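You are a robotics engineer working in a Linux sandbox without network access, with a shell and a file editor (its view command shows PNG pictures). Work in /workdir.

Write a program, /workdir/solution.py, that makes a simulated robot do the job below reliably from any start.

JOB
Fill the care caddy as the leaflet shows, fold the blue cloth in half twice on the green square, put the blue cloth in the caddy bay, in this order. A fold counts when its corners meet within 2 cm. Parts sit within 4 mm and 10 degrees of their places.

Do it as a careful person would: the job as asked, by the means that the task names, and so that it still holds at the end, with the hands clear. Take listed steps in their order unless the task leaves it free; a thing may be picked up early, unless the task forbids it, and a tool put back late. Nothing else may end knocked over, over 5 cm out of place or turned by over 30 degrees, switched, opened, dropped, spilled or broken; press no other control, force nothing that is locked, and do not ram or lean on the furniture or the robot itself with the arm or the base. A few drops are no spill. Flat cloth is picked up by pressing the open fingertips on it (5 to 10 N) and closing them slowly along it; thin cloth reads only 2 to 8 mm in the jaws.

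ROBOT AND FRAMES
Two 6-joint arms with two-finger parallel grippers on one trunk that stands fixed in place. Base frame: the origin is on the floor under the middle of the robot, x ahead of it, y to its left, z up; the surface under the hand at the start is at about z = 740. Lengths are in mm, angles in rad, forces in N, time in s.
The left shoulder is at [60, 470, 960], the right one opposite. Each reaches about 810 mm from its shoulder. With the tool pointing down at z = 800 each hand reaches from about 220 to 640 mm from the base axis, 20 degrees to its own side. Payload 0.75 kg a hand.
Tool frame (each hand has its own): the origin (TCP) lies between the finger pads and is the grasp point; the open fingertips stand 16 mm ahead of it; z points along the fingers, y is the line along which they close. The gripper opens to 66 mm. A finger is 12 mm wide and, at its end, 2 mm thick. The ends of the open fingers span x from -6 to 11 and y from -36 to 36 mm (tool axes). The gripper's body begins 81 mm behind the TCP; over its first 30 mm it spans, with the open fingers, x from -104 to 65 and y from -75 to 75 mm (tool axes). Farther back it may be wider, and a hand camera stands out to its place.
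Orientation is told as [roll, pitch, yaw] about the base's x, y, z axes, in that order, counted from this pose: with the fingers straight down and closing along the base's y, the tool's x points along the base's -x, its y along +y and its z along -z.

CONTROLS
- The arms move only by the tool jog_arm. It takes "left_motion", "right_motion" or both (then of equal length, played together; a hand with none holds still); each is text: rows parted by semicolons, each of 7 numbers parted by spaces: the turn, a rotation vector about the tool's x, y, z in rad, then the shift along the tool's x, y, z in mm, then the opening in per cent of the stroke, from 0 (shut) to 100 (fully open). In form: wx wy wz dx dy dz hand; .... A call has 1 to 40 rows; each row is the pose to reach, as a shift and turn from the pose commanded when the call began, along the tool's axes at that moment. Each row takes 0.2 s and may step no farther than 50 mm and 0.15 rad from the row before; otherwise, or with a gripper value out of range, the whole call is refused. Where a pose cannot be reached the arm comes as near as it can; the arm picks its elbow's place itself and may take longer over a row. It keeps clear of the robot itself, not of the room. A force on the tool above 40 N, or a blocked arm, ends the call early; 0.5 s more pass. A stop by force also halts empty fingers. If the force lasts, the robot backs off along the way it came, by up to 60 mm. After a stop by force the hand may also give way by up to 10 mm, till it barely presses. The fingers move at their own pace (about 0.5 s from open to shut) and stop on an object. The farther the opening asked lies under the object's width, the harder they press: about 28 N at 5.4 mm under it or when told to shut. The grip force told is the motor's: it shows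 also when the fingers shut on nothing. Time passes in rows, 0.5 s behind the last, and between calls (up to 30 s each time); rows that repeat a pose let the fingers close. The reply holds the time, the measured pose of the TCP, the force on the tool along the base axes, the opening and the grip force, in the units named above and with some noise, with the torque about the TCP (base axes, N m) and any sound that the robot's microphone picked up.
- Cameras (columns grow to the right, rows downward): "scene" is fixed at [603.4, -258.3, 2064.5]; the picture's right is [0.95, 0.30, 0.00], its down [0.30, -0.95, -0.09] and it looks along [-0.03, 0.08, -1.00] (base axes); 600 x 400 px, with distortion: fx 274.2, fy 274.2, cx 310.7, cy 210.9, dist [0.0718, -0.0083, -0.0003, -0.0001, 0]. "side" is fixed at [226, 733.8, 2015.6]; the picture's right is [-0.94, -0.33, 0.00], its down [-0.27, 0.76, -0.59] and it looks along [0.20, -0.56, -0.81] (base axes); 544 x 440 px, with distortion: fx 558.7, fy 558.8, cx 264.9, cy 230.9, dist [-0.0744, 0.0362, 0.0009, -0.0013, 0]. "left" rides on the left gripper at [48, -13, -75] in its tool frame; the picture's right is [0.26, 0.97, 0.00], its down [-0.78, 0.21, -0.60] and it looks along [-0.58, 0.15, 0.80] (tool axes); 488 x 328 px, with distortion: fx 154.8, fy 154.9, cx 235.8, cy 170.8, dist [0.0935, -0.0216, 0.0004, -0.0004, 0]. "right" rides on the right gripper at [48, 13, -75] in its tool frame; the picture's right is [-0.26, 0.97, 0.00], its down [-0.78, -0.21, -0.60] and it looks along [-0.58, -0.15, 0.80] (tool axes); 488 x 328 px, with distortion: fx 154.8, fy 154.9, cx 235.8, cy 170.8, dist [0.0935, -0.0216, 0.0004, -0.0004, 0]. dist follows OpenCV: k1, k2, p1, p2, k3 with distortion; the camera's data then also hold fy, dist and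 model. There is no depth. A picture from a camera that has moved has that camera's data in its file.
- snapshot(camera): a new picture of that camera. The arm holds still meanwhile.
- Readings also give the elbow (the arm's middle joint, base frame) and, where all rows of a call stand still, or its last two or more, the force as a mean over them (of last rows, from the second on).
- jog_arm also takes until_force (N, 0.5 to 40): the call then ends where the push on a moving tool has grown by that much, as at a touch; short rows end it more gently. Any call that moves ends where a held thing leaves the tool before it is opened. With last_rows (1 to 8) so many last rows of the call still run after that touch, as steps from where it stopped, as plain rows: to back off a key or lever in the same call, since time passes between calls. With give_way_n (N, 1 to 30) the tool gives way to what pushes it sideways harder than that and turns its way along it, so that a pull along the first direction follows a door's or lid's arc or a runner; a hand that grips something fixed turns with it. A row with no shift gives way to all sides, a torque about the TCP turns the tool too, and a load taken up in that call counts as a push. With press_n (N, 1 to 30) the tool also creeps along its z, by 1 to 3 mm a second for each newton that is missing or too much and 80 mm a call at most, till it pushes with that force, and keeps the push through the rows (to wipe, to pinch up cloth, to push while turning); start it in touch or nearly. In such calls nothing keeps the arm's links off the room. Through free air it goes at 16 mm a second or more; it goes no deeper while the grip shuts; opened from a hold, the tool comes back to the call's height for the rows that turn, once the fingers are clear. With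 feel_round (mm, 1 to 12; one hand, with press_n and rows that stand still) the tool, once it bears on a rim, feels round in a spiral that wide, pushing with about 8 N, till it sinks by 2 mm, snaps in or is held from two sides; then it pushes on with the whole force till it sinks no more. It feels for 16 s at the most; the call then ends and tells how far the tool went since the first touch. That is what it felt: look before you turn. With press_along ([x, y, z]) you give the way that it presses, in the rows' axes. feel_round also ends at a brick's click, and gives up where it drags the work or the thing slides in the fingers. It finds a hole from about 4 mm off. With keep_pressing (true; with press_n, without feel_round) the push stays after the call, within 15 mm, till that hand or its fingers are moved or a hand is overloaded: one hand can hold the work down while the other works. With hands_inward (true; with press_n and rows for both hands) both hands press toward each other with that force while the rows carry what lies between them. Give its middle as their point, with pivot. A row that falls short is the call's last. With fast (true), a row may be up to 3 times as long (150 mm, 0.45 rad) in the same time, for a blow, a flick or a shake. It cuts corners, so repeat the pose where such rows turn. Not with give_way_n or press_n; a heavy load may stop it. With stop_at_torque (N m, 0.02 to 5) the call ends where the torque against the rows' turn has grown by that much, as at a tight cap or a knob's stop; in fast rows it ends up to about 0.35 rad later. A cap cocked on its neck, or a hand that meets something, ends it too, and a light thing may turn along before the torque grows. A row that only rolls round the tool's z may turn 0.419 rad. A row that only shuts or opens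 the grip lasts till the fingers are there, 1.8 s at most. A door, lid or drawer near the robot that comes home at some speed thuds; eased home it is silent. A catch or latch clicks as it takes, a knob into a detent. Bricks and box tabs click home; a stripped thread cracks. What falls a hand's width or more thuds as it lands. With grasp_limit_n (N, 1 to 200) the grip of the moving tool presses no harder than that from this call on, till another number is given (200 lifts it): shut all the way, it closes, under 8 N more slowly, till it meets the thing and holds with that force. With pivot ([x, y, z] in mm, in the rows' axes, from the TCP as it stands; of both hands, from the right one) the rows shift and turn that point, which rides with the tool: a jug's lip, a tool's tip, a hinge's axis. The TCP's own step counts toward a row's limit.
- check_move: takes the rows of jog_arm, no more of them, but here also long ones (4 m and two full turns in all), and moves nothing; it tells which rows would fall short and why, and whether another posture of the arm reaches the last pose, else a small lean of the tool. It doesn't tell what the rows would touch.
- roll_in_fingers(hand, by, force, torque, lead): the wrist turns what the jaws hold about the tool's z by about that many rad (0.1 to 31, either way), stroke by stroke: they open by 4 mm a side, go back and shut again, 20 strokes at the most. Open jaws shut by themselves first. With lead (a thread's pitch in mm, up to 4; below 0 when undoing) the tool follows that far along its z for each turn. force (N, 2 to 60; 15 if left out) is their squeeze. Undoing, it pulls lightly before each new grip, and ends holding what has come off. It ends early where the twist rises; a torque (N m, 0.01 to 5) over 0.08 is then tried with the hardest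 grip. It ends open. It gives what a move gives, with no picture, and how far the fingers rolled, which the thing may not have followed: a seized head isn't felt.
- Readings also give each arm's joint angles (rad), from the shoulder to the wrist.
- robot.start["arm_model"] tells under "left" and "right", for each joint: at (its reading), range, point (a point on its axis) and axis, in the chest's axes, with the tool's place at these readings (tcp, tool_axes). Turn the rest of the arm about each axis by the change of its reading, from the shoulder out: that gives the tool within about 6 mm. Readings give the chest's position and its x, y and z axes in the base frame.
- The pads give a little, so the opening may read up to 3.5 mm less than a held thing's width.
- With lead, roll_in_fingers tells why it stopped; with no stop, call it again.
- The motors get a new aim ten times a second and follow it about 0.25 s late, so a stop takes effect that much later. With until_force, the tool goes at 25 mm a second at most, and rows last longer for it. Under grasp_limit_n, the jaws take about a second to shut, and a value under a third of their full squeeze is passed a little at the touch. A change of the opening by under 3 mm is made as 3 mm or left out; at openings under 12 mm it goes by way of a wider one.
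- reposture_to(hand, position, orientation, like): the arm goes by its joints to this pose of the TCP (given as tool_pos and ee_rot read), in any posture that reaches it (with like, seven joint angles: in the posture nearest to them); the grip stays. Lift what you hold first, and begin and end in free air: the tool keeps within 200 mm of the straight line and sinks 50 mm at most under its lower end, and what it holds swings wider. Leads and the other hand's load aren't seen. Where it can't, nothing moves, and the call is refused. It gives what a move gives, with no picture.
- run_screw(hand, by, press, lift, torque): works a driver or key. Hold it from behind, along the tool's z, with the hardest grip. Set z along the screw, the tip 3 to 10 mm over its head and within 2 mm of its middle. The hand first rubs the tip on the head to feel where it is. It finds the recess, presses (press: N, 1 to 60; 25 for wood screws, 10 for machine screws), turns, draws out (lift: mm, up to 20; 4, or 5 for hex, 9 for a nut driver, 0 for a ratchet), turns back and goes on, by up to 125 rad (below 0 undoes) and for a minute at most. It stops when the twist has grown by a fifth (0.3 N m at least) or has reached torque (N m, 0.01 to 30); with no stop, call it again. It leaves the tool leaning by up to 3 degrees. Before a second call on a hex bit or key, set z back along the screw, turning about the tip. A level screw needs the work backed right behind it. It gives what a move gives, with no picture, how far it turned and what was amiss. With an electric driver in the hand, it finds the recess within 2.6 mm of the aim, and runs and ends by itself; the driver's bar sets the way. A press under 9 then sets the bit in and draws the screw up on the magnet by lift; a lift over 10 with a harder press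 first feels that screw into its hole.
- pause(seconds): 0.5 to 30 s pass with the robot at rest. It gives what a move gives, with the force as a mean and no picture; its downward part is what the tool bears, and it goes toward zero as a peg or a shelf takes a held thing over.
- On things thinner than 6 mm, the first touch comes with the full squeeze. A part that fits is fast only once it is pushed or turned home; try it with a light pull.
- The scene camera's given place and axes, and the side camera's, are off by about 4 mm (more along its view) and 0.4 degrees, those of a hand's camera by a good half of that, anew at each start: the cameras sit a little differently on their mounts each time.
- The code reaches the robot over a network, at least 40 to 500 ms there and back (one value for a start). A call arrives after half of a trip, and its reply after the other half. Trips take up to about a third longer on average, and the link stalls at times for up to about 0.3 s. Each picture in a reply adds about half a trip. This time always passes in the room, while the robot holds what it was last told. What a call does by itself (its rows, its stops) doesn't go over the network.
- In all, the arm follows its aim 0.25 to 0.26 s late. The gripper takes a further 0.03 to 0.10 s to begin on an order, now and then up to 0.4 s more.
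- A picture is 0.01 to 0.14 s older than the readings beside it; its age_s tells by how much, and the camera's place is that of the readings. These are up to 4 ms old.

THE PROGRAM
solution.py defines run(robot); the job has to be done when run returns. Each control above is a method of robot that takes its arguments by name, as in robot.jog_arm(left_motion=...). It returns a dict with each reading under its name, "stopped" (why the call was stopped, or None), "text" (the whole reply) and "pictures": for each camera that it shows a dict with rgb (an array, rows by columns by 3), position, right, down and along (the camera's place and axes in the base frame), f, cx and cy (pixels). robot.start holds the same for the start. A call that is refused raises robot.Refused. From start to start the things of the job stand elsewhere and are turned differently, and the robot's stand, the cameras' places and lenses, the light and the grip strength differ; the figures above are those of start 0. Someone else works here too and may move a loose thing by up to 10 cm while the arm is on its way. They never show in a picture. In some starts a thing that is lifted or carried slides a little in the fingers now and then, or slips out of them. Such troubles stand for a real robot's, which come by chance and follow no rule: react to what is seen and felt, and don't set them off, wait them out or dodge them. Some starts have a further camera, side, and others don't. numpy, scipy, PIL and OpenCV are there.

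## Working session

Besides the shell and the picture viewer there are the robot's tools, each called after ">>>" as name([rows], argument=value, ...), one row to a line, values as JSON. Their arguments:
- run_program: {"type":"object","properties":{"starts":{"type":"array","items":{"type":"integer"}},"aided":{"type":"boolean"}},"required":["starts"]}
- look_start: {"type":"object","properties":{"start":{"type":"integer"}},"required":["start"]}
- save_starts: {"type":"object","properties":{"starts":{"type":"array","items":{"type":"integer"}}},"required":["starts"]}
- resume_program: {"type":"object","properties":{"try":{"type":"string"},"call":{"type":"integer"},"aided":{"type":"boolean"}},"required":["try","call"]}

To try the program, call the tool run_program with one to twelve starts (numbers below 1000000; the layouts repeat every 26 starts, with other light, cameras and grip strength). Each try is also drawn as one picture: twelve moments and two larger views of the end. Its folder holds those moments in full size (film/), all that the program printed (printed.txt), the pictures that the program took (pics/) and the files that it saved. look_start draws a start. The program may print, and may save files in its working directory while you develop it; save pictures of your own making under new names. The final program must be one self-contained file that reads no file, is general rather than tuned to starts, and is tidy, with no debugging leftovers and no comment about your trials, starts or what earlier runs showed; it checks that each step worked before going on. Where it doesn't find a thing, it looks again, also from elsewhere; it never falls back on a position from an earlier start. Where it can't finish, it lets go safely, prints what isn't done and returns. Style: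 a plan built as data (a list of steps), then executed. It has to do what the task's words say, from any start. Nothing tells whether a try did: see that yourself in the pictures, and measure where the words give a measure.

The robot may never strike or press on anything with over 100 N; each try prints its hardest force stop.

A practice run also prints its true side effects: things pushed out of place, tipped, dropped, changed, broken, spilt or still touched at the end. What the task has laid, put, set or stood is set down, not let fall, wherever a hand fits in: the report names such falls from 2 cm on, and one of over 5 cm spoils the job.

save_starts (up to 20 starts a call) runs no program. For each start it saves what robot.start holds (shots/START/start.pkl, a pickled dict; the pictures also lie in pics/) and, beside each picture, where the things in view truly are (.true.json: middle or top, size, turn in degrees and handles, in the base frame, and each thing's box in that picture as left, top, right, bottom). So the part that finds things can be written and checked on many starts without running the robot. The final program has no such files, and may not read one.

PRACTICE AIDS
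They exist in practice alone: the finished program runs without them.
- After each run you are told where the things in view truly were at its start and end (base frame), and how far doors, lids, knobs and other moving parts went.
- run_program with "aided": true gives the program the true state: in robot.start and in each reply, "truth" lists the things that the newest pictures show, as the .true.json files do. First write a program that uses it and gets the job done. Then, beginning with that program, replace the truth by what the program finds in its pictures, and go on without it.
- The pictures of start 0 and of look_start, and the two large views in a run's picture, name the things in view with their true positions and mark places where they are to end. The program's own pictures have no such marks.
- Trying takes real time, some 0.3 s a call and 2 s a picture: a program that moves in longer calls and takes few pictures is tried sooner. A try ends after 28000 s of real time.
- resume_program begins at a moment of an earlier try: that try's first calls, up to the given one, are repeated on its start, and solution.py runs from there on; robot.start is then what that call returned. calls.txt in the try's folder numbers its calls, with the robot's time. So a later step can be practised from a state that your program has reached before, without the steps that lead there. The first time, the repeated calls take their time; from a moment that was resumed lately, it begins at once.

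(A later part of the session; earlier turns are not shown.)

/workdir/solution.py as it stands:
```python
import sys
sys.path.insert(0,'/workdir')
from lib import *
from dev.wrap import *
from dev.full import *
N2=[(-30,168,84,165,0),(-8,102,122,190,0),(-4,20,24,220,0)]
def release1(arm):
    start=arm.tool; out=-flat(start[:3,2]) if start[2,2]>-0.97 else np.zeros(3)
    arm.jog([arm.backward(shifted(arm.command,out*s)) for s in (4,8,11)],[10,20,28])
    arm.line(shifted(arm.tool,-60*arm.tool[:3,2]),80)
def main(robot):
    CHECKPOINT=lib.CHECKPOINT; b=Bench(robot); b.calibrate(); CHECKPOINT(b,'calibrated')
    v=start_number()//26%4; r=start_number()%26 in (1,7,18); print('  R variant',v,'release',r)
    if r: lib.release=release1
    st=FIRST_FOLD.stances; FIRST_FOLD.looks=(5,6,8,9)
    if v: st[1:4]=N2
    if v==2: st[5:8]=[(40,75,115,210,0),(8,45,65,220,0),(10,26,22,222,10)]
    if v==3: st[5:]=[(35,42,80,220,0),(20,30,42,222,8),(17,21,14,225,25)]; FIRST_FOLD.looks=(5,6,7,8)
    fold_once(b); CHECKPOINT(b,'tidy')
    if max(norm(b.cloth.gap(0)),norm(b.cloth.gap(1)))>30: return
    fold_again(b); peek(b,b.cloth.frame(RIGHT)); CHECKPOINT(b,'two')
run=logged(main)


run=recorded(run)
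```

```bash
cd /workdir; cat src/90*; cat exp/c3.py; cat exp/all.py; cat dev/full.py; cat build.py
```

```text
# ---------------------------------------------------------------- the plan

def uncover(bench):
    """Slide the cloth off what it may hide, once nothing stands on it or in its way."""
    for _ in range(8):
        see_open_cloth(bench)
        cloth = bench.cloth
        room = [Block(flat_pose(*(cloth.middle + share * (folding_place(bench) - cloth.middle))[:2],
                                (1 - share) * np.radians(bearing(cloth.frame(LEFT)[:3, 0]))), (CLOTH / 2, CLOTH / 2, 200))
                for share in np.linspace(0, 1, 5)]
        hindrances = [part for part in bench.loose() if part.pose is not None and clearance(part.middle(), room) < part.radius + 12]
        if not hindrances:
            return spread_on_square(bench)
        move = next(filter(None, (move_aside(bench, part, room) for part in hindrances)), None)
        if move is None:
            break
        try:
            make_move(bench, move)
        except Trouble as trouble:
            print(f"looking again, since {trouble}")
            bench.survey(move.part)
    raise Trouble("the cloth cannot be cleared")


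def bring_home(bench, name):
    """Bring one part to its place in the caddy."""
    part = bench.parts[name]
    for _ in range(9):
        try:
            if part.pose is None:
                bench.survey(part)
                REPORT(bench)
            if part.pose is None and bench.cloth is None:
                uncover(bench)
                continue
            if part.pose is None:
                raise Trouble(f"the {name} is not to be seen")
            move = next_move(bench, part)
            print("  move", move.part.name, move.arm.name, "cost %.0f" % move.cost, move.goal[:3, 3], "tilt %.0f" % np.degrees(np.arccos(min(1, -move.place[2, 2]))))
            make_move(bench, move)
            if part.home:
                return
        except Trouble as trouble:
            print(f"looking again, since {trouble}")
            part.pose = None
    raise Trouble(f"the {name} could not be brought to its place")


PLAN = [
    ("find the caddy and the green square", Bench.calibrate, ()),
    ("put the grease tub in its pocket", bring_home, ("tub",)),
    ("press the lid on the tub", bring_home, ("lid",)),
    ("put the oil bottle in its pocket", bring_home, ("bottle",)),
    ("press the cap on the bottle", bring_home, ("cap",)),
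    ("put the red brush in the red ring", bring_home, ("red",)),
    ("put the yellow brush in the yellow ring", bring_home, ("yellow",)),
    ("put the purple brush in the purple ring", bring_home, ("purple",)),
    ("fold the cloth in half on the green square", fold_once, ()),
    ("fold the cloth in half again", fold_again, ()),
    ("put the cloth in the bay", stow, ()),
]


def withdraw(bench):
    """Open the hands and take them clear."""
    for arm in bench.arms:
        if arm.opening < 30:
            arm.set_opening(STROKE, 2)
        if arm is bench.busy:
            park(arm)


def run(robot):
    bench = Bench(robot)
    for index, (words, step, arguments) in enumerate(PLAN):
        try:
            step(bench, *arguments)
        except (Trouble, robot.Refused) as trouble:
            print(f"Stopped, since {trouble}. Not done:", "; ".join(words for words, _, _ in PLAN[index:]))
            break
        print("done:", words)
        CHECKPOINT(bench, words)
    withdraw(bench)
from dev.full import *
N2=[(-30,168,84,165,0),(-8,102,122,190,0),(-4,20,24,220,0)]
def release1(arm):
    start=arm.tool; out=-flat(start[:3,2]) if start[2,2]>-0.97 else np.zeros(3)
    arm.jog([arm.backward(shifted(arm.command,out*s)) for s in (4,8,11)],[10,20,28])
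    arm.line(shifted(arm.tool,-60*arm.tool[:3,2]),80)
def main(robot):
    CHECKPOINT=lib.CHECKPOINT; b=Bench(robot); b.calibrate(); CHECKPOINT(b,'calibrated')
    v=start_number()//26%4; r=start_number()%26 in (1,7,18); print('  R variant',v,'release',r)
    if r: lib.release=release1
    st=FIRST_FOLD.stances; FIRST_FOLD.looks=(5,6,8,9)
    if v: st[1:4]=N2
    if v==2: st[5:8]=[(40,75,115,210,0),(8,45,65,220,0),(10,26,22,222,10)]
    if v==3: st[5:]=[(35,42,80,220,0),(20,30,42,222,8),(17,21,14,225,25)]; FIRST_FOLD.looks=(5,6,7,8)
    fold_once(b); CHECKPOINT(b,'tidy')
    if max(norm(b.cloth.gap(0)),norm(b.cloth.gap(1)))>30: return
    fold_again(b); peek(b,b.cloth.frame(RIGHT)); CHECKPOINT(b,'two')
run=logged(main)
from dev.full import *
def main(robot):
    lib.run(robot)
run=logged(main)
"""Hooks that log the finished program's estimates against the truth (aided runs only)."""
from dev.view import *
import lib,pickle,os,glob
from dev.fold import enh,ri
from dev.filllib import errors,final,NAMES
lib.DEBUG=lambda *a:None
S=dict(order=None,shots=[])
def offset(b): return (b.square[:3,3]-b.robot.truth['green square']['top'])*[1,1,0]
def corners(b): return np.array(b.robot.truth['blue cloth']['own_corners'])+offset(b)
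def true_cloth(b):
    c=corners(b)[S['order']]; return Cloth(c[:2].copy(),c[2:].copy())
def js(a): return str(ri(a)).replace(' ','')
def note(b,tag,*more):
    if 'blue cloth' not in b.robot.truth: return
    c=corners(b); k=b.cloth; t=b.robot.truth['blue cloth']
    if tag.startswith('open'):
        S['order']=[int(np.argmin(np.linalg.norm(c-q,axis=1))) for q in np.vstack([k.lower,k.upper])]
        print('  R',tag,'err',js((np.vstack([k.lower,k.upper])-c[S['order']])[:,:2]),'top',t['top_z']-TABLE)
    elif tag=='strip':
        T=true_cloth(b); print('  R strip true A',js(T.gap(0)),'B',js(T.gap(1)),'seen',js(k.gap(0)),js(k.gap(1)),'err',js((np.vstack([k.upper,k.lower])-np.vstack([T.upper,T.lower]))[:,:2]),'DC %.0f top %.0f'%(norm(T.lower[0]-T.lower[1]),t['top_z']-TABLE),js(more[0]),'yaw %.0f'%bearing(T.frame(1)[:3,0]))
    elif tag.startswith('track'):
        T=true_cloth(b); print('  r',tag,'prior',js((more[1][:3,3]-T.lower[more[0]])[:2]),'err',js((k.lower-T.lower)[:,:2]),'gap',js(T.gap(more[0])),'top %.0f'%(t['top_z']-TABLE))
    elif tag.startswith('place'):
        T=true_cloth(b); print('  r',tag,'err',js(apply(inverse(more[0]),(T.lower[1]+T.upper[1])/2)[:2]*-1),'in hand AD',js(([T.upper[0],T.lower[0]]-apply(b.right.tool,TIP))@more[0][:3,:3]))
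    elif tag=='stack':
        d=c[:,None]-c[None]; o=c[S['order']]; bay=lib.bay_frame(b)[:3,3]
        print('  R stack spread %.0f/%.0f'%(np.linalg.norm(d[...,:2],axis=2).max(),np.linalg.norm(d,axis=2).max()),'DCAB',js(o-on_table(o[[1,3]].mean(0))),'top %.0f open %s'%(t['top_z']-TABLE,t['lies_open']),'from bay',js((np.mean(t['corners'],0)+offset(b)-bay)[:2]))
lib.NOTE=note
def checkpoint(b,name):
    pickle.dump(S['order'],open('order.pkl','wb')); b.robot.checkpoint((b,S['order']),name)
lib.CHECKPOINT=checkpoint
lib.REPORT=lambda b: b.robot.truth and print('  survey',errors(b))
_look=Arm.look
def look(arm):
    p=_look(arm); t=arm.robot.truth.get('blue cloth'); S['shots'].append((len(arm.robot.log)+arm.robot.base,p,t)); return p
Arm.look=look
def start_number(): return int(os.getcwd().split('start')[-1])
def restore(robot,run,name,which=-1):
    import re
    d=f'/workdir/runs/{run:03d}_start{start_number()}'; n=[int(m) for m in re.findall(rf'== checkpoint (\d+) .*{name}',open(d+'/full.txt').read())][which]
    b,S['order']=robot.restore(f'{d}/ck_{n:04d}.pkl'); b.robot=b.left.robot=b.right.robot=robot; return b
def logged(f):
    def run(robot):
        try: f(robot)
        finally:
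            for _,p,_ in S['shots']: p.rgb=None
            pickle.dump((S['shots'],S['order']),open('looks.pkl','wb'))
    return run
def looks(run):
    shots,order=pickle.load(open(f'/workdir/runs/{run}/looks.pkl','rb'))
    for _,p,_ in shots: p.update()
    return shots,order
def results(pattern,also=()):
    for l in sorted(glob.glob('/workdir/runs/'+pattern),key=lambda r:int(r.split('_start')[1])):
        print('==',l.split('_start')[1]); print('\n'.join(t.strip()[2*t.startswith('  R'):] for t in open(l+'/full.txt') if t.startswith(('  R',*also)) or 'Error' in t or 'Refused' in t or 'Trouble' in t or t.startswith(('Stopped','looking','the '))))
"""build.py [exp.py]: write lib.py (all of src); solution.py is the clean program, or a dev runner if an experiment is given."""
import sys,glob
src=''.join(open(f).read() for f in sorted(glob.glob('/workdir/src/*.py'))).rstrip()+'\n'
open('/workdir/lib.py','w').write(src)
if len(sys.argv)>1:
    src="import sys\nsys.path.insert(0,'/workdir')\nfrom lib import *\nfrom dev.wrap import *\n"+open(sys.argv[1]).read()+'\n\nrun=recorded(run)\n'
open('/workdir/solution.py','w').write(src)
```

```bash
cd /workdir; cat src/00* src/10* src/20* src/25* 
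```

```text
"""Fill the care caddy, fold the blue cloth twice on the green square and lay it in the caddy's bay.

Lengths are in mm and poses are 4 x 4 matrices in the base frame, unless a name says otherwise.
"""
import copy
import itertools
from dataclasses import dataclass, field

import cv2
import numpy as np
from scipy import ndimage
from scipy.optimize import least_squares
from scipy.spatial.transform import Rotation

TABLE = 740.0                     # height of the table top
DECK = TABLE + 20                 # height of the caddy's top face
FLOOR = TABLE + 4                 # height of the floor of its bay and pockets
UP = np.array([0.0, 0.0, 1.0])


class Trouble(Exception):
    """A step did not work out."""


# ---------------------------------------------------------------- geometry

def turn(vector):
    return cv2.Rodrigues(np.asarray(vector, float))[0]


def turn_vector(matrix):
    return Rotation.from_matrix(matrix[:3, :3]).as_rotvec()


def pose(point=(0, 0, 0), axes=None):
    result = np.eye(4)
    result[:3, 3] = point
    if axes is not None:
        result[:3, :3] = axes
    return result


def flat_pose(x, y, yaw, z=TABLE):
    return pose([x, y, z], turn([0, 0, yaw]))


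def inverse(frame):
    return pose(-frame[:3, :3].T @ frame[:3, 3], frame[:3, :3].T)


def apply(frame, points):
    return np.asarray(points, float) @ frame[:3, :3].T + frame[:3, 3]


def shifted(frame, shift):
    return pose(frame[:3, 3] + shift, frame[:3, :3])


def at_height(frame, height):
    return shifted(frame, (height - frame[2, 3]) * UP)


def carried(tool, before, after, point=(0, 0, 0)):
    """The tool's pose once the frame it holds has that point and its z axis as in the other frame, by the least turn."""
    across = np.cross(before[:3, 2], after[:3, 2])
    swing = turn(unit(across) * np.arctan2(norm(across), before[:3, 2] @ after[:3, 2]))
    return pose(apply(after, point), swing) @ shifted(tool, -apply(before, point))


def blend(first, second, share):
    axes = turn(share * turn_vector(second[:3, :3] @ first[:3, :3].T)) @ first[:3, :3]
    return pose(first[:3, 3] + share * (second[:3, 3] - first[:3, 3]), axes)


def unit(vectors):
    vectors = np.asarray(vectors, float)
    return vectors / np.maximum(np.linalg.norm(vectors, axis=-1, keepdims=True), 1e-9)


def norm(vector):
    return float(np.linalg.norm(vector))


def bearing(vector):
    """Direction of a vector seen from above, in degrees."""
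    return float(np.degrees(np.arctan2(vector[1], vector[0])))


def level(degrees):
    """The horizontal unit vector with that bearing."""
    return np.array([np.cos(np.radians(degrees)), np.sin(np.radians(degrees)), 0.0])


def flat(vector):
    """The direction of a vector seen from above."""
    return unit(np.asarray(vector, float) * [1, 1, 0])


def on_table(point, height=0.0):
    return np.r_[point[:2], TABLE + height]


def wound_near(degrees, other, period=360):
    """The same direction, as the angle nearest to another."""
    return other + (degrees - other + period / 2) % period - period / 2


def circle(count):
    angles = np.arange(count) * 2 * np.pi / count
    return np.c_[np.cos(angles), np.sin(angles), np.zeros(count)]


FINGERS_DOWN = np.diag([-1.0, 1.0, -1.0])


def tool_pose(point, heading, tilt=0.0, spin=0.0):
    """Fingers down, then leaning by tilt towards the heading and spun about themselves (degrees)."""
    axes = Rotation.from_euler("ZYZ", [heading, -tilt, spin], degrees=True).as_matrix()
    return pose(point, axes @ FINGERS_DOWN)


# ---------------------------------------------------------------- arms

UPPER_ARM, FOREARM, HAND = 305.85, 300.0, 199.7
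UPPER_ARM_RISE = 1.3748           # elevation of the upper arm at joint reading zero
STROKE = 66.0                     # opening of the gripper
JOINTS = [0, 1, 3, 4, 5, 6]       # the robot lists a seventh joint that does not move
SAG = np.radians([0.0, -0.22, -0.17, 0.0, 0.0, 0.0])        # how far a joint's aim has to lead it,
FRICTION = np.radians([0.17, 0.55, 0.3, 0.3, 0.2, 0.28])    # for its load and in the way it moves
AGILITY = np.radians([0.3, 0.07, 0.14, 0.8, 0.8, 0.8])      # how much of a fine correction each joint takes on
MAX_ROWS = 40


class Arm:
    """One arm: its kinematics, the errors of its readings, and its motions in true coordinates."""

    def __init__(self, robot, name):
        self.robot, self.name = robot, name
        self.sign = 1 if name == "right" else -1
        model = robot.start["arm_model"][name]
        self.shoulder = np.round(robot.start["chest position"], -1) + model["point"][1]
        self.limits = np.array(model["range"])[JOINTS]
        self.errors = np.zeros(15)      # joint offsets, shift of the base, shift and turn of the camera
        self.opening, self.snapped = STROKE, False
        self.drag = 4.0                 # what friction alone reads as an upward force while the tool sinks
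        self.white = white_of(robot.start["pictures"][name]["rgb"])
        self.take_readings(robot.start)
        self.command, self.doubt = self.reading, 0.2
        self.mount = self.told_mount = inverse(self.reading) @ camera_pose(robot.start["pictures"][name])

    def take_readings(self, reply):
        axes = Rotation.from_euler("xyz", reply[f"{self.name}_ee_rot"]).as_matrix() @ FINGERS_DOWN
        self.reading = pose(reply[f"{self.name}_tool_pos"], axes)
        self.joints = np.array(reply[f"{self.name}_joint angles"])[JOINTS]
        self.width = reply[f"{self.name}_gripper_width"]
        self.force = np.array(reply[f"{self.name}_contact_force"])
        self.reply = reply

    def forward(self, joints):
        """The pose of the tool of a faultless arm at these joint angles."""
        sign = self.sign
        axes = turn([0, 0, sign * joints[0]])
        wrist = self.shoulder + axes @ turn([0, joints[1] - UPPER_ARM_RISE, 0])[:, 0] * UPPER_ARM
        axes = axes @ turn([0, joints[1] + joints[2] - np.pi / 2, 0])
        wrist = wrist + axes[:, 0] * FOREARM
        axes = axes @ turn([sign * joints[3], 0, 0]) @ turn([0, joints[4] + np.pi / 2, 0])
        axes = axes @ turn([0, 0, sign * joints[5]])
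        return pose(wrist + axes[:, 2] * HAND, axes)

    def backward(self, tool):
        """The joint angles of a faultless arm for this pose, stretched out if it is too far."""
        wrist = tool[:3, 3] - HAND * tool[:3, 2] - self.shoulder
        heading = np.arctan2(wrist[1], wrist[0])
        span = np.clip(norm(wrist), 60, UPPER_ARM + FOREARM - 1)
        rise = np.arctan2(wrist[2], np.hypot(wrist[0], wrist[1]))
        upper = rise + np.arccos((UPPER_ARM ** 2 + span ** 2 - FOREARM ** 2) / (2 * UPPER_ARM * span))
        fore = rise - np.arccos((FOREARM ** 2 + span ** 2 - UPPER_ARM ** 2) / (2 * FOREARM * span))
        axes = turn([0, 0, heading]) @ turn([0, -fore, 0])
        along, side, above = axes.T @ tool[:3, 2]
        roll, pitch = np.arctan2(side, -above), np.arccos(np.clip(along, -1, 1))
        rest = (axes @ turn([roll, 0, 0]) @ turn([0, pitch + np.pi / 2, 0])).T @ tool[:3, 0]
        shoulder = UPPER_ARM_RISE - upper
        return np.array([self.sign * heading, shoulder, np.pi / 2 - shoulder - fore,
                         self.sign * roll, pitch, self.sign * np.arctan2(rest[1], rest[0])])

    def true_pose(self, joints, errors=None):
        errors = self.errors if errors is None else errors
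        return shifted(self.forward(joints + errors[:6]), errors[6:9])

    def corrected(self, reading, joints, errors=None):
        """Where the tool truly is when it is read at this pose."""
        return self.true_pose(joints, errors) @ inverse(self.forward(joints)) @ reading

    def true_mount(self, errors=None):
        errors = self.errors if errors is None else errors
        return pose(self.mount[:3, 3] + errors[9:12], turn(errors[12:15]) @ self.mount[:3, :3])

    def joints_for(self, tool):
        """The joint readings at which the tool truly has this pose."""
        return self.backward(shifted(tool, -self.errors[6:9])) - self.errors[:6]

    @property
    def tool(self):
        return self.corrected(self.reading, self.joints)

    def heading_to(self, point):
        return bearing(np.asarray(point)[:2] - self.shoulder[:2])

    def slack(self, tool):
        """How far this pose is inside the arm's comfortable range (mm, or as much at the joints)."""
        joints = self.joints_for(tool)
        span = norm(tool[:3, 3] - HAND * tool[:3, 2] - self.shoulder - self.errors[6:9])
        room = min(np.min(joints - self.limits[:, 0]), np.min(self.limits[:, 1] - joints)) - 0.1
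        wrist = min(joints[4] - 0.3, 2.2 - abs(joints[3]))
        return min(592 - span, 150 * min(room, wrist))

    def jog(self, path, openings=None, **options):
        """Send the arm through these joint readings, one for each row."""
        openings = [self.opening] * len(path) if openings is None else list(openings)
        for first in range(0, len(path), MAX_ROWS):
            rows, back = [], inverse(self.command)
            for joints, opening in zip(path[first:first + MAX_ROWS], openings[first:]):
                goal = self.forward(joints)
                step = back @ goal
                rows.append(" ".join(f"{v:.4f}" for v in
                                     (*turn_vector(step), *step[:3, 3], 100 * opening / STROKE)))
            self.take_readings(self.robot.jog_arm(**{f"{self.name}_motion": ";".join(rows)}, **options))
            self.opening = opening
            self.snapped |= any(sound in self.reply["text"] for sound in ("snap", "click"))
            # Rows count from the robot's own aim, which it moves untold when it halts or presses.
            halted = self.reply["stopped"] or "out of reach" in self.reply["text"]
            self.command = self.reading if halted else goal
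            if "press_n" in options and not halted:
                sunk = self.reading[2, 3] - 1.8 * options["press_n"] - goal[2, 3]
                along = goal[:3, :3] @ options.get("press_along", UP)
                self.command = shifted(goal, along * sunk / along[2])
            self.doubt = 1.0 if halted or "press_n" in options else self.doubt
            if halted:
                return False
        return True

    def aim(self):
        return self.backward(self.command)

    def free_move(self, way, speed):
        """A move through free air; how far it ends from its goal tells where the robot's aim has got to."""
        arrived = self.follow(way, speed)
        if arrived:
            miss = self.reading @ inverse(self.forward(way(1)))
            self.command = blend(self.command, miss @ self.command, self.doubt)
            self.doubt = max(self.doubt / (1 + self.doubt), 0.2)
        return arrived

    def follow(self, way, speed, keep_lead=False, **options):
        """Move along way(0..1), which gives joint readings, easing in and out."""
        shares = np.linspace(0, 1, 41)
        samples = [self.forward(way(s)) for s in shares]
        times = np.cumsum([0] + [max(norm(b[:3, 3] - a[:3, 3]) / min(speed * 0.2, 44),
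                                     norm(turn_vector(b @ inverse(a))) / 0.125, 1e-6)
                                 for a, b in zip(samples, samples[1:])])
        count = int(np.ceil(times[-1])) + 3
        pace = np.minimum(np.minimum(np.arange(1, count + 1), np.arange(count, 0, -1)) / 2.5, 1)
        first_lead, path = self.aim() - way(0), []
        for row, s in enumerate(np.interp(np.cumsum(pace) / pace.sum(), times / times[-1], shares)):
            moving = np.clip((way(s) - way(max(s - 0.1, 0))) / np.radians(0.1), -1, 1)
            taken_up = 0 if keep_lead else min((row + 1) / 4, 1)
            path.append(way(s) + (1 - taken_up) * first_lead + taken_up * (SAG + moving * FRICTION))
        return self.jog(path, **options)

    def arc(self, first, last):
        """The shortest way of the joints between two poses, lifted where it would dip under its ends."""
        start, goal, heights = self.joints_for(first), self.joints_for(last), (first[2, 3], last[2, 3])

        def way(s):
            between = self.true_pose(start + s * (goal - start))
            return self.joints_for(shifted(between, UP * max(np.interp(s, (0, 1), heights) - between[2, 3], 0)))
        return way

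    def swing(self, tool, speed=220):
        return self.free_move(self.arc(self.tool, tool), speed)

    def lift(self, height, speed=150):
        """Go straight up to a height."""
        tool = self.tool
        return self.free_move(lambda s: self.joints_for(shifted(tool, s * (height - tool[2, 3]) * UP)), speed)

    def trace(self, way, speed=150, **options):
        """Move the tool through the poses way(0..1), beginning where it is."""
        return self.follow(lambda s: self.joints_for(way(s)), speed, **options)

    def line(self, tool, speed=150, **options):
        start = self.tool
        return self.trace(lambda s: blend(start, tool, s), speed, **options)

    def creep(self, shift, speed=30, **options):
        """Go on by a short straight step with the joints loaded as they are."""
        return self.line(shifted(self.tool, shift), speed, keep_lead=True, **options)

    def miss(self, tool, point, allowed, at=None):
        """How far the tool is from a pose: a point of it seen from above, and its axes, in shares of what is allowed."""
        at = self.tool if at is None else at
        across, lean = allowed
        return np.r_[(apply(tool, point) - apply(at, point))[:2] / across,
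                     np.degrees(turn_vector(tool @ inverse(at))) / [lean, lean, 2.0]]

    def steer(self, tool, point, allowed, sink=0.0):
        """One step against the miss, and down by sink; the wrist, which sticks least, does the most."""
        here = self.true_pose(self.joints)
        slopes = np.array([self.miss(tool, point, allowed, here) -
                           self.miss(tool, point, allowed, self.true_pose(self.joints + 1e-3 * step))
                           for step in np.diag(AGILITY)]).T / 1e-3
        change = AGILITY * (slopes.T @ np.linalg.solve(slopes @ slopes.T + 0.1 * np.eye(5), self.miss(tool, point, allowed)))
        change *= 0.85 * min(1, np.radians(3) / np.abs(change).max())
        if sink:
            there = self.true_pose(self.joints + change)
            change = self.joints_for(shifted(there, (apply(here, point) - apply(there, point) - sink)[2] * UP)) - self.joints
        way = np.sign(change) * (np.abs(change) > np.radians(0.06))
        lead = self.aim() - self.joints
        return self.jog([self.aim() + change + way * np.clip(0.6 * FRICTION - way * (lead - SAG), 0, 1.5 * FRICTION)])

    def settle(self, tool, point, allowed, tries=6):
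        """Work off what friction leaves of the miss; allowed holds mm across and degrees of lean."""
        for _ in range(tries):
            miss = self.miss(tool, point, allowed)
            if max(norm(miss[:2]), norm(miss[2:4]), abs(miss[4])) < 1:
                return True
            self.steer(tool, point, allowed)
        return False

    def lower(self, tool, point, allowed, push=4.0, step=4.0):
        """Steer down to a pose in short steps, until it is reached, something snaps or it takes more than push (N)."""
        def gap():
            return (apply(self.tool, point) - apply(tool, point))[2]

        for _ in range(int(gap() / step + push / 2) + 6):
            before = gap()
            if before < 1.0 or self.snapped or not self.steer(tool, point, allowed, min(before, step)):
                return
            print("      step gap %.1f drag %.1f" % (gap(), self.drag), (apply(self.tool, point) - apply(tool, point))[:2], self.force)
            if before - gap() > 0.6 * step:
                self.drag += 0.25 * np.clip(self.force[2] - self.drag, -2, 2)
            elif self.force[2] > self.drag + push:
                return

    def set_opening(self, opening, rows=1, **options):
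        openings = np.linspace(self.opening, opening, rows + 1)[1:]
        return self.jog([self.aim()] * rows, openings, **options)

    def look(self):
        return Picture(self.robot.snapshot(camera=self.name)["pictures"][self.name], self)


# ---------------------------------------------------------------- the gripper's shape and what it must keep off

FINGERTIP = 16.0
FINGER_SECTIONS = np.array([      # in the tool frame: z, least x, greatest x, inner face, outer face
    (FINGERTIP, -4, 9, 0, 3), (-28, -17, 21, 2, 19), (-40, -23, 29, 3, 25), (-56, -25, 29, 4, 26),
    (-60, -19, 22, 4, 25), (-81, -19, 22, 4, 23)], float)


def finger_corners(width, side):
    """The four corners of each cross-section of one finger."""
    return np.array([[(x, side * (width / 2 + y), z) for x in (low, high) for y in (inner, outer)]
                     for z, low, high, inner, outer in FINGER_SECTIONS])


def finger_mask(picture):
    """Where the fingers hide the room from their hand's camera."""
    mask = np.zeros(picture.size, np.uint8)
    for side in (-1, 1):
        sections = picture.pixels(apply(picture.tool, finger_corners(picture.width, side)))
        for pair in zip(sections, sections[1:]):
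            cv2.fillConvexPoly(mask, cv2.convexHull(np.vstack(pair).round().astype(np.int32)), 255)
    return cv2.dilate(mask, np.ones((5, 5), np.uint8))


def box_points(*ranges, spacing=16):
    axes = [np.linspace(low, high, int((high - low) / spacing) + 2) for low, high in ranges]
    points = np.stack(np.meshgrid(*axes), -1).reshape(-1, 3)
    return points[np.any((points == points.min(0)) | (points == points.max(0)), 1)]


HAND_POINTS = np.vstack([box_points((-25, 27), (-75, 75), (-102, -81)),                 # rail
                         box_points((-40, 25), (-30, 30), (-200, -102), spacing=30),    # motor and wrist
                         box_points((40, 65), (-24, 24), (-95, -70)),                   # camera
                         box_points((-108, -55), (-22, 22), (-140, -95), spacing=22)])  # bracket


def finger_points(width):
    """Points on the outer faces and the edges of both fingers."""
    points = []
    for side in (-1, 1):
        corners = finger_corners(width, side)
        corners = np.concatenate([corners, corners[:, 1::2].mean(1, keepdims=True)], 1)
        for first, second in zip(corners, corners[1:]):
            points += list(np.linspace(first, second, int((first[0, 2] - second[0, 2]) / 8) + 1, endpoint=False))
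    return np.vstack(points)


@dataclass
class Block:
    """A box to keep off, or with round set an upright cylinder in its frame."""
    frame: np.ndarray
    half: tuple
    round: bool = False

    def distance(self, points):
        local = np.abs(apply(inverse(self.frame), points))
        if self.round:
            local = np.stack([np.hypot(local[..., 0], local[..., 1]), local[..., 2]], -1)
        beyond = local - self.half
        return np.linalg.norm(np.maximum(beyond, 0), axis=-1) + np.minimum(beyond.max(-1), 0)


def clearance(points, blocks):
    return min(float(block.distance(points).min()) for block in blocks)


ROBOT_BLOCKS = [Block(pose([0, 0, 600]), (195, 700, 250)),
                *(Block(pose([60, y, 900]), (125, 130), round=True) for y in (470, -470))]
```

```bash
cd /workdir; cat src/55* src/60* src/65*
```

```text
# ---------------------------------------------------------------- what is known about the bench

SEATS = {"lid": ("tub", 40.0), "cap": ("bottle", 70.0)}      # what they go on, and the height of their foot on it
LEAST_SCORE = {"cap": 0.68, "tub": 0.33, "bottle": 0.36}     # the agreement from which a part counts as found


class Bench:
    """The arms and the things on the table, as last seen."""

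    def __init__(self, robot):
        self.robot = robot
        self.left, self.right = self.arms = Arm(robot, "left"), Arm(robot, "right")
        self.parts = make_parts()
        self.caddy = self.square = self.leaflet = self.cloth = self.stack = self.busy = None

    def calibrate(self):
        calibration = calibrate(self.robot, self.left, self.right)
        self.caddy, self.square = calibration.caddy, calibration.square
        self.leaflet = leaflet_block(self.caddy)

    def use(self, arm):
        """Give the table to this arm."""
        if self.busy not in (None, arm):
            park(self.busy)
        self.busy = arm

    def goal(self, part):
        """The pose in which the leaflet shows the part."""
        if part.name in SEATS:
            seat, height = SEATS[part.name]
            return pose(apply(self.parts[seat].pose, height * UP))
        return self.caddy @ pose([*HOLES[part.name][:2], FLOOR - DECK])

    def sight_caddy(self, picture):
        """The caddy's pose as this picture shows it; what is in the caddy is kept in step with it."""
        seen, share = fit(caddy_edges, self.caddy, [picture], (3, 3, 2, 0.3, 0.3, 0.7), (5, 3.5, 2.5, 1.5))
        print("   caddy %.2f" % share, (seen - self.caddy)[:3, 3], np.degrees(turn_vector(seen @ inverse(self.caddy))))
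        if share < 0.25:
            return self.caddy
        change = flat_pose(*seen[:2, 3], np.radians(bearing(seen[:3, 0])), DECK) @ inverse(self.caddy)
        self.caddy = change @ self.caddy
        for part in self.parts.values():
            part.pose = change @ part.pose if part.home else part.pose
        return seen

    def loose(self):
        return [part for part in self.parts.values() if not part.home]

    def fixtures(self):
        return ROBOT_BLOCKS + [self.leaflet, Block(self.caddy @ pose(-10 * UP), (*CADDY_HALF, 10))]

    def blocks(self, *without):
        return self.fixtures() + [block for part in self.parts.values()
                                  if part.pose is not None and part not in without for block in part.blocks()]

    def grid(self):
        """Where loose parts are looked for."""
        x, y = self.caddy[:2, 3]
        return table_grid((x - 252, x + 130), (y - 560, y + 190), 3, TABLE)

    def view(self, arm, target, opening=STROKE, **options):
        """A picture of the target, if this arm can get one."""
        tool = best_view(arm, target, self.fixtures(), **options)
        if tool is None:
            return []
        self.use(arm)
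        rise(arm)
        arm.opening = opening
        arm.swing(tool)
        return [arm.look()]

    def find(self, part, pictures):
        """The part's pose on the table, if these pictures show it where nothing else is."""
        others = [block for other in self.parts.values() if other is not part and other.home for block in other.blocks()]
        for score, frame in search(part, pictures, self.grid()):
            if score > LEAST_SCORE.get(part.name, 0.5) and clearance(part.middle(frame), self.fixtures() + others) > 0:
                return frame
        return None

    def survey(self, wanted):
        """Find the loose parts anew; look on from elsewhere while the wanted one does not show."""
        rounds = (((-150, -340), (-150, -220), (-150, -100), (-150, 10), (-150, 110)),
                  ((-60, -430), (-70, -280), (-80, -140), (-190, -40), (-190, 70)))
        pictures = []
        for part in self.loose():
            part.pose = None
        for spots, height, lean in zip(rounds, (TRAVEL + 85, TRAVEL + 20), (0.3, 0.1)):
            for x, y in spots:
                spot = apply(self.caddy, [x, y, TABLE - DECK])
                pictures += self.view(self.right if spot[1] < -30 else self.left, spot,
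                                      height=height, sight=(lean, 0, -1), gazes=(8,))
            for part in self.loose():
                part.pose = self.find(part, pictures)
            if wanted.pose is not None:
                break
        for part in self.loose():
            if part.pose is not None and not part.upright:
                self.orient(part, pictures)

    def orient(self, part, pictures):
        """Make sure which end of a lying part is which, from views along its axis if need be."""
        for arm, end in itertools.product(sorted(self.arms, key=lambda arm: arm.sign * part.pose[1, 3]), (-1, 1)):
            if abs(right_way_round(part, part.pose, pictures)) > 0.6:
                break
            sight = end * part.pose[:3, 2] * (1.1 if part.name == "cap" else 0.3) - UP
            pictures = pictures + self.view(arm, part.middle(), height=TRAVEL - 20, sight=sight, gazes=(5, 20, 35))
            part.pose, _ = fit(part.edges, part.pose, pictures[-1:], resting_spread(part.pose, 3), (4, 2.5, 1.5))
        if right_way_round(part, part.pose, pictures) < 0:
            part.pose = end_for_end(part, part.pose)


# ---------------------------------------------------------------- choosing how to hold a part

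TILTS = [sign * tilt for tilt in (0, 10, 20, 30, 40, 50, 57, 65, 75, 90, 105, 120) for sign in (1, -1)][1:]
PICK_GAPS, RELEASE_GAP = (6.5, 14.0), 4.5         # between each opened finger and a part
EASY = 75.0                       # the cost up to which no better way is looked for


def hand_points(opening):
    return np.vstack([HAND_POINTS, finger_points(opening)])


def held_at(part, frame):
    """The point of the tool that goes on the part's axis: near the fingertips for what is low."""
    return np.array([2.5, 0, 12.0 if part.middle(frame)[2] < TABLE + 21 else 0.0])


def holds(arm, part, frame, point, blocks, tilts=TILTS, gaps=(RELEASE_GAP,)):
    """For each tilt against its axis, the best way to hold the part at this pose: cost, tool pose and opening."""
    best, hands = {}, {opening: hand_points(opening) for opening in np.minimum(2 * (part.radius + np.array(gaps)), STROKE)}
    blocks = [block for block in blocks if block.distance(frame[:3, 3]) < 300]
    down = bearing(frame[:3, :3].T @ -UP)
    for tilt in tilts:
        for heading in range(0, 360, 12) if frame[2, 2] > 0.8 else [down + 180 * (tilt < 0)]:
            tool = frame @ tool_pose(UP * part.grip, heading, tilt) @ pose(-point)
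            if tool[2, 2] > -0.2 or arm.slack(tool) < 0 or arm.slack(shifted(tool, 90 * UP)) < -6:
                continue
            body = apply(tool, HAND_POINTS)
            if body[:, 2].min() < TABLE + 10 or clearance(body, part.blocks(frame)) < 3:
                continue
            joints = np.abs(arm.joints_for(tool))
            strain = np.degrees(np.arccos(min(-tool[2, 2], 1))) / 3 + 100 / (arm.slack(tool) + 8) + 3 * joints[3] + 2 * joints[5]
            for opening, points in hands.items():
                points = apply(tool, points)
                room = clearance(points, blocks)
                if room > 4 and points[:, 2].min() > TABLE - 1:
                    way = strain + 100 / room + 60 / (opening - 2 * part.radius + 3), tool, opening
                    best[tilt] = min(best.get(tilt, way), way, key=lambda option: option[0])
    return best


@dataclass
class Move:
    """A way for one arm to take a part to a pose."""
    cost: float
    arm: Arm
    part: Part
    goal: np.ndarray
    pick: np.ndarray
    place: np.ndarray
    opening: float


def cheapest(moves):
    return min(filter(None, moves), key=lambda move: move.cost, default=None)


def joined(arm, part, goal, picks, places):
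    return cheapest(Move(cost + places[tilt][0], arm, part, goal, pick, places[tilt][1], opening)
                    for tilt, (cost, pick, opening) in picks.items() if tilt in places)


def moves_to(arms, part, goals, blocks):
    """The best move of the part to each of these poses that one of the arms can take it to."""
    point = held_at(part, part.pose)
    picks = {arm: holds(arm, part, part.pose, point, blocks, gaps=PICK_GAPS) for arm in arms}
    for goal in goals if any(picks.values()) else ():
        move = cheapest(joined(arm, part, goal, picks[arm], holds(arm, part, goal, point, blocks, list(picks[arm])))
                        for arm in arms if picks[arm])
        if move:
            yield move


def resting_poses(bench, part, blocks, near_y):
    """Poses of the part on the free table before the caddy, those with most room and near that y first."""
    spots = apply(bench.caddy, table_grid((-210, -134), (-420, 141), 15, TABLE - DECK).reshape(-1, 3))
    room = np.min([block.distance(spots + 30 * UP) for block in blocks], 0)
    chosen = []
    for k in np.argsort(0.3 * np.abs(spots[:, 1] - near_y) + 0.1 * spots[:, 0] - np.minimum(room, 90)):
        if room[k] > part.radius + 18 and len(chosen) < 8 and all(norm(spots[k] - spot) > 40 for spot in chosen):
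            chosen.append(spots[k])
            lying = [] if part.upright else [lying_pose(part, heading) for heading in range(0, 360, 45)]
            for frame in [np.eye(4)] + lying:
                frame = shifted(frame, spots[k] - apply(frame, UP * part.height / 2) * [1, 1, 0])
                if clearance(apply(frame, np.linspace(0, part.height, 6)[:, None] * UP), blocks) > part.radius + 10:
                    yield frame


def way_home(bench, part, blocks):
    """The move that takes the part home, or to where the left arm can take it home from."""
    left, goal, places = bench.left, bench.goal(part), {}
    best = next(moves_to([left], part, [goal], blocks), None)
    if best and best.cost < EASY:
        return best
    for count, move in enumerate(moves_to(bench.arms, part, resting_poses(bench, part, blocks, 10), blocks)):
        point = held_at(part, move.goal)
        if point[2] not in places:
            places[point[2]] = holds(left, part, goal, point, blocks)
        picks = holds(left, part, move.goal, point, blocks, list(places[point[2]]), gaps=PICK_GAPS)
        onward = joined(left, part, goal, picks, places[point[2]])
        if onward:
            move.cost = 25 + (move.cost + onward.cost) / 2
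            best = cheapest([best, move])
        if best and best.cost < EASY + count / 2:
            break
    return best


def move_aside(bench, part, keep_off):
    """A move of the part to a free place outside these blocks."""
    blocks = bench.blocks(part)
    for near_y in (bench.caddy[1, 3] + 90, part.pose[1, 3]):
        move = next(moves_to(bench.arms, part, resting_poses(bench, part, blocks + keep_off, near_y), blocks), None)
        if move:
            return move
    return None


def next_move(bench, part):
    """The next move on the part's way home; that may be to set aside a part that is in the hand's way."""
    others = sorted((other for other in bench.loose() if other is not part and other.pose is not None),
                    key=lambda other: norm(other.middle() - part.middle()))
    for count in range(min(len(others), 3) + 1):
        for hindrances in itertools.combinations(others, count):
            move = way_home(bench, part, bench.blocks(part, *hindrances))
            if move and not hindrances:
                return move
            for other in hindrances if move else ():
                aside = move_aside(bench, other, [Block(pose(part.middle(frame)), (85, 200), round=True)
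                                                  for frame in (part.pose, move.goal)])
                if aside:
                    return aside
    raise Trouble(f"there is no way to take hold of the {part.name}")


# ---------------------------------------------------------------- moving parts

def travel(arm, tool, blocks, load=np.zeros((0, 3)), speed=200):
    """Go to a pose: straight up, across at the least height that is clear of the blocks, and straight down."""
    points, start = np.vstack([hand_points(max(arm.opening, arm.width)), load]), arm.tool
    for height in np.arange(max(start[2, 3], tool[2, 3]), TRAVEL + 160, 12):
        way = arm.arc(at_height(start, height), at_height(tool, height))
        swept = np.array([apply(arm.true_pose(way(s)), points) for s in np.linspace(0, 1, 25)])
        if swept[..., 2].min() > TABLE + 25 and clearance(swept, blocks) > 14:
            break
    else:
        height = max(start[2, 3], tool[2, 3], TRAVEL + 40)
    arrived = height < start[2, 3] + 2 or arm.lift(height, 0.6 * speed)
    arrived = arrived and arm.swing(at_height(tool, height), speed)
    if not (arrived and (height < tool[2, 3] + 2 or arm.lift(tool[2, 3], 0.6 * speed))):
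        raise Trouble(f"the {arm.name} arm was stopped: {arm.reply['stopped'] or 'out of reach'}")


def refit(part, frame, picture, spread, axes=np.eye(3)):
    """The part's pose near this one in a close picture, and how well the picture agrees with it."""
    frame, _ = fit(part.edges, frame, [picture], spread, (8, 5, 3, 2, 1.5), axes)
    score = agreement(part, frame, [picture])
    print("   refit %s %.2f" % (part.name, score))
    return frame, score


def pick(bench, move):
    """Take the part as planned, after a look from above and one between the fingers; returns its pose in the tool."""
    arm, part, tool = move.arm, move.part, move.pick
    bench.use(arm)
    top = TABLE + (part.height if part.upright else 2 * part.radius)
    rise_by = max(top + 30 - apply(tool, FINGERTIP * UP)[2], 60)
    eye = (apply(tool, arm.mount[:3, 3]) - part.middle()) * [1, 1, 0]
    back = unit(eye) * max(-0.5 * rise_by * unit(eye) @ tool[:3, 2], 55 - norm(eye), 0) * (top > TABLE + 60)
    arm.opening = move.opening
    travel(arm, shifted(tool, rise_by * UP + back), bench.blocks())
    for spread in (7.0, 2.5):
        picture = arm.look()
        seen, score = refit(part, part.pose, picture, resting_spread(part.pose, spread))
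        if score < 0.4 or norm(part.middle(seen) - part.middle()) > 2 * spread:
            raise Trouble(f"the {part.name} is not where it was")
        if not part.upright and right_way_round(part, seen, [picture]) < -0.4:
            raise Trouble(f"the {part.name} lies the other way round")
        tool, part.pose = carried(tool, part.pose, seen, part.grip * UP), seen
        if spread > 5:
            if norm(back) > 8:
                arm.swing(shifted(tool, rise_by * UP), 100)
            arm.line(shifted(tool, 10 * UP), 80)
    arm.settle(tool, FINGERTIP * UP, (2.0, 2.0), tries=3)
    arm.lower(shifted(tool, UP), FINGERTIP * UP, (1.0, 2.0), step=5)
    held = inverse(arm.tool) @ part.pose
    print("   before closing", (arm.tool - tool)[:3, 3])
    arm.set_opening(0)
    print("   width", arm.width)
    if not holding(arm, part):
        arm.set_opening(move.opening)
        raise Trouble(f"the fingers did not close on the {part.name}")
    axis = held[:3, 2] * [1, 0, 1]
    return carried(held, held, pose(part.middle(held) * [1, 0, 1] - part.grip * unit(axis),
                                    np.c_[np.zeros((3, 2)), unit(axis)]))


def holding(arm, part):
    return arm.opening == 0 and 2 * part.radius - 6 < arm.width < 2 * part.radius + 3


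def in_hand(part, held, picture):
    """The held part's pose in the tool as the picture shows it, even if it has slid or turned between the fingers."""
    axes, expected = picture.tool[:3, :3], picture.tool @ held
    seen, score = refit(part, expected, picture, (1.5, 0.3, 0.7, 0.5, 3, 0.5), axes)
    for slide in (0, 5, 10) if score < 0.55 else ():
        other, better = refit(part, shifted(expected, -slide * UP), picture, (4, 0.3, 5, 0.5, 12, 0.5), axes)
        if better > score + 0.12:
            seen, score = other, better - 0.11
    print("   in hand", (inverse(picture.tool) @ seen - held)[:3, 3], np.degrees(turn_vector(inverse(picture.tool) @ seen @ inverse(held))))
    return inverse(picture.tool) @ seen if score > 0.3 else held


def carry(bench, arm, part, held, tool):
    """Take the held part through the air to this pose of the tool."""
    load = apply(held, np.vstack([part.radius * circle(8) + height * UP for height in np.linspace(0, part.height, 5)]))
    travel(arm, tool, bench.blocks(part), load, 160)
    arm.settle(tool, held[:3, 3], (2.5, 2.0), tries=2)
    if not holding(arm, part):
        raise Trouble(f"the {part.name} slipped out of the fingers")


def let_go(arm, part):
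    arm.snapped = False
    arm.line(arm.tool, 50)
    arm.set_opening(2 * (part.radius + RELEASE_GAP), 2)
    arm.lift(arm.tool[2, 3] + 35, 70)


def set_down(bench, arm, part, held, tool, goal):
    """Set the held part down on the table, holding it much as at that pose of the tool."""
    carry(bench, arm, part, held, shifted(carried(tool, tool @ held, goal), 16 * UP))
    held = in_hand(part, held, arm.look())
    arm.lower(shifted(carried(tool, tool @ held, goal), -12 * UP), held[:3, 3], (3.0, 2.0))
    let_go(arm, part)
    part.pose, score = refit(part, goal, arm.look(), resting_spread(goal, 5))
    DEBUG(bench, arm, part, None, goal)
    if score < 0.4:
        raise Trouble(f"the {part.name} is not where it was set down")


def insert(bench, move, held):
    """Lower the held part into its pocket, or press it on until it snaps; try anew where it meets the rim."""
    arm, part, pushed = move.arm, move.part, move.part.name in SEATS
    depth = bench.parts[SEATS[part.name][0]].height - SEATS[part.name][1] if pushed else DECK - FLOOR
    carry(bench, arm, part, held, shifted(carried(move.place, move.place @ held, move.goal), (depth + 14) * UP))
    for attempt in range(7):
        picture = arm.look()
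        held = in_hand(part, held, picture)
        goal = bench.sight_caddy(picture) @ inverse(bench.caddy) @ bench.goal(part)
        tool, foot, allowed = carried(move.place, move.place @ held, goal), held[:3, 3], (0.6, 2.0)

        def short():
            return (arm.tool @ held - goal)[2, 3]

        arm.lower(shifted(tool, (depth + 5) * UP), foot, allowed)
        print("   settled", arm.settle(tool, foot, allowed, tries=4), (arm.tool @ held - goal)[:3, 3])
        arm.lower(shifted(tool, -12 * UP), foot, allowed)
        print("   lowered", (arm.tool @ held - goal)[:3, 3], arm.force)
        if attempt >= 4 and short() > 0.65 * depth:
            arm.set_opening(0, 2, press_n=5, feel_round=4, press_along=list(-arm.tool[2, :3].round(4)))
            print("FELT", (arm.tool @ held - goal)[:3, 3], arm.force)
        if pushed and (short() < 0.65 * depth or attempt >= 2):
            arm.lower(shifted(tool, -12 * UP), foot, allowed, push=17 + 2 * attempt)
            print("   pushed", (arm.tool @ held - goal)[:3, 3], arm.force)
        if not holding(arm, part):
            raise Trouble(f"the {part.name} slipped out of the fingers")
        if arm.snapped or (short() < depth / 2 and (not pushed or attempt >= 3)):
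            break
        print("RETRY", part.name, (arm.tool @ held - goal)[:3, 3])
        DEBUG(bench, arm, part, held, goal)
        arm.lift(tool[2, 3] + depth + 16, 60)
    else:
        raise Trouble(f"the {part.name} does not go into its place")
    let_go(arm, part)
    part.pose, part.home = bench.goal(part), True
    seen, score = refit(part, part.pose, arm.look(), (2, 2, 2, 2, 2, 0))
    print("   seen", (seen - goal)[:3, 3], np.degrees(np.arccos(min(seen[2, 2], 1))))
    DEBUG(bench, arm, part, None, goal)


def make_move(bench, move):
    """Carry out a move; if it fails with the part still in hand, put that back where it was."""
    arm, part = move.arm, move.part
    held = pick(bench, move)
    origin, tool = part.pose, arm.tool
    try:
        if norm(move.goal - bench.goal(part)) < 1:
            insert(bench, move, held)
        else:
            set_down(bench, arm, part, held, move.place, move.goal)
    except Trouble:
        if holding(arm, part):
            set_down(bench, arm, part, held, tool, origin)
        raise


def DEBUG(*args):
    pass


def REPORT(*args):
    pass
```

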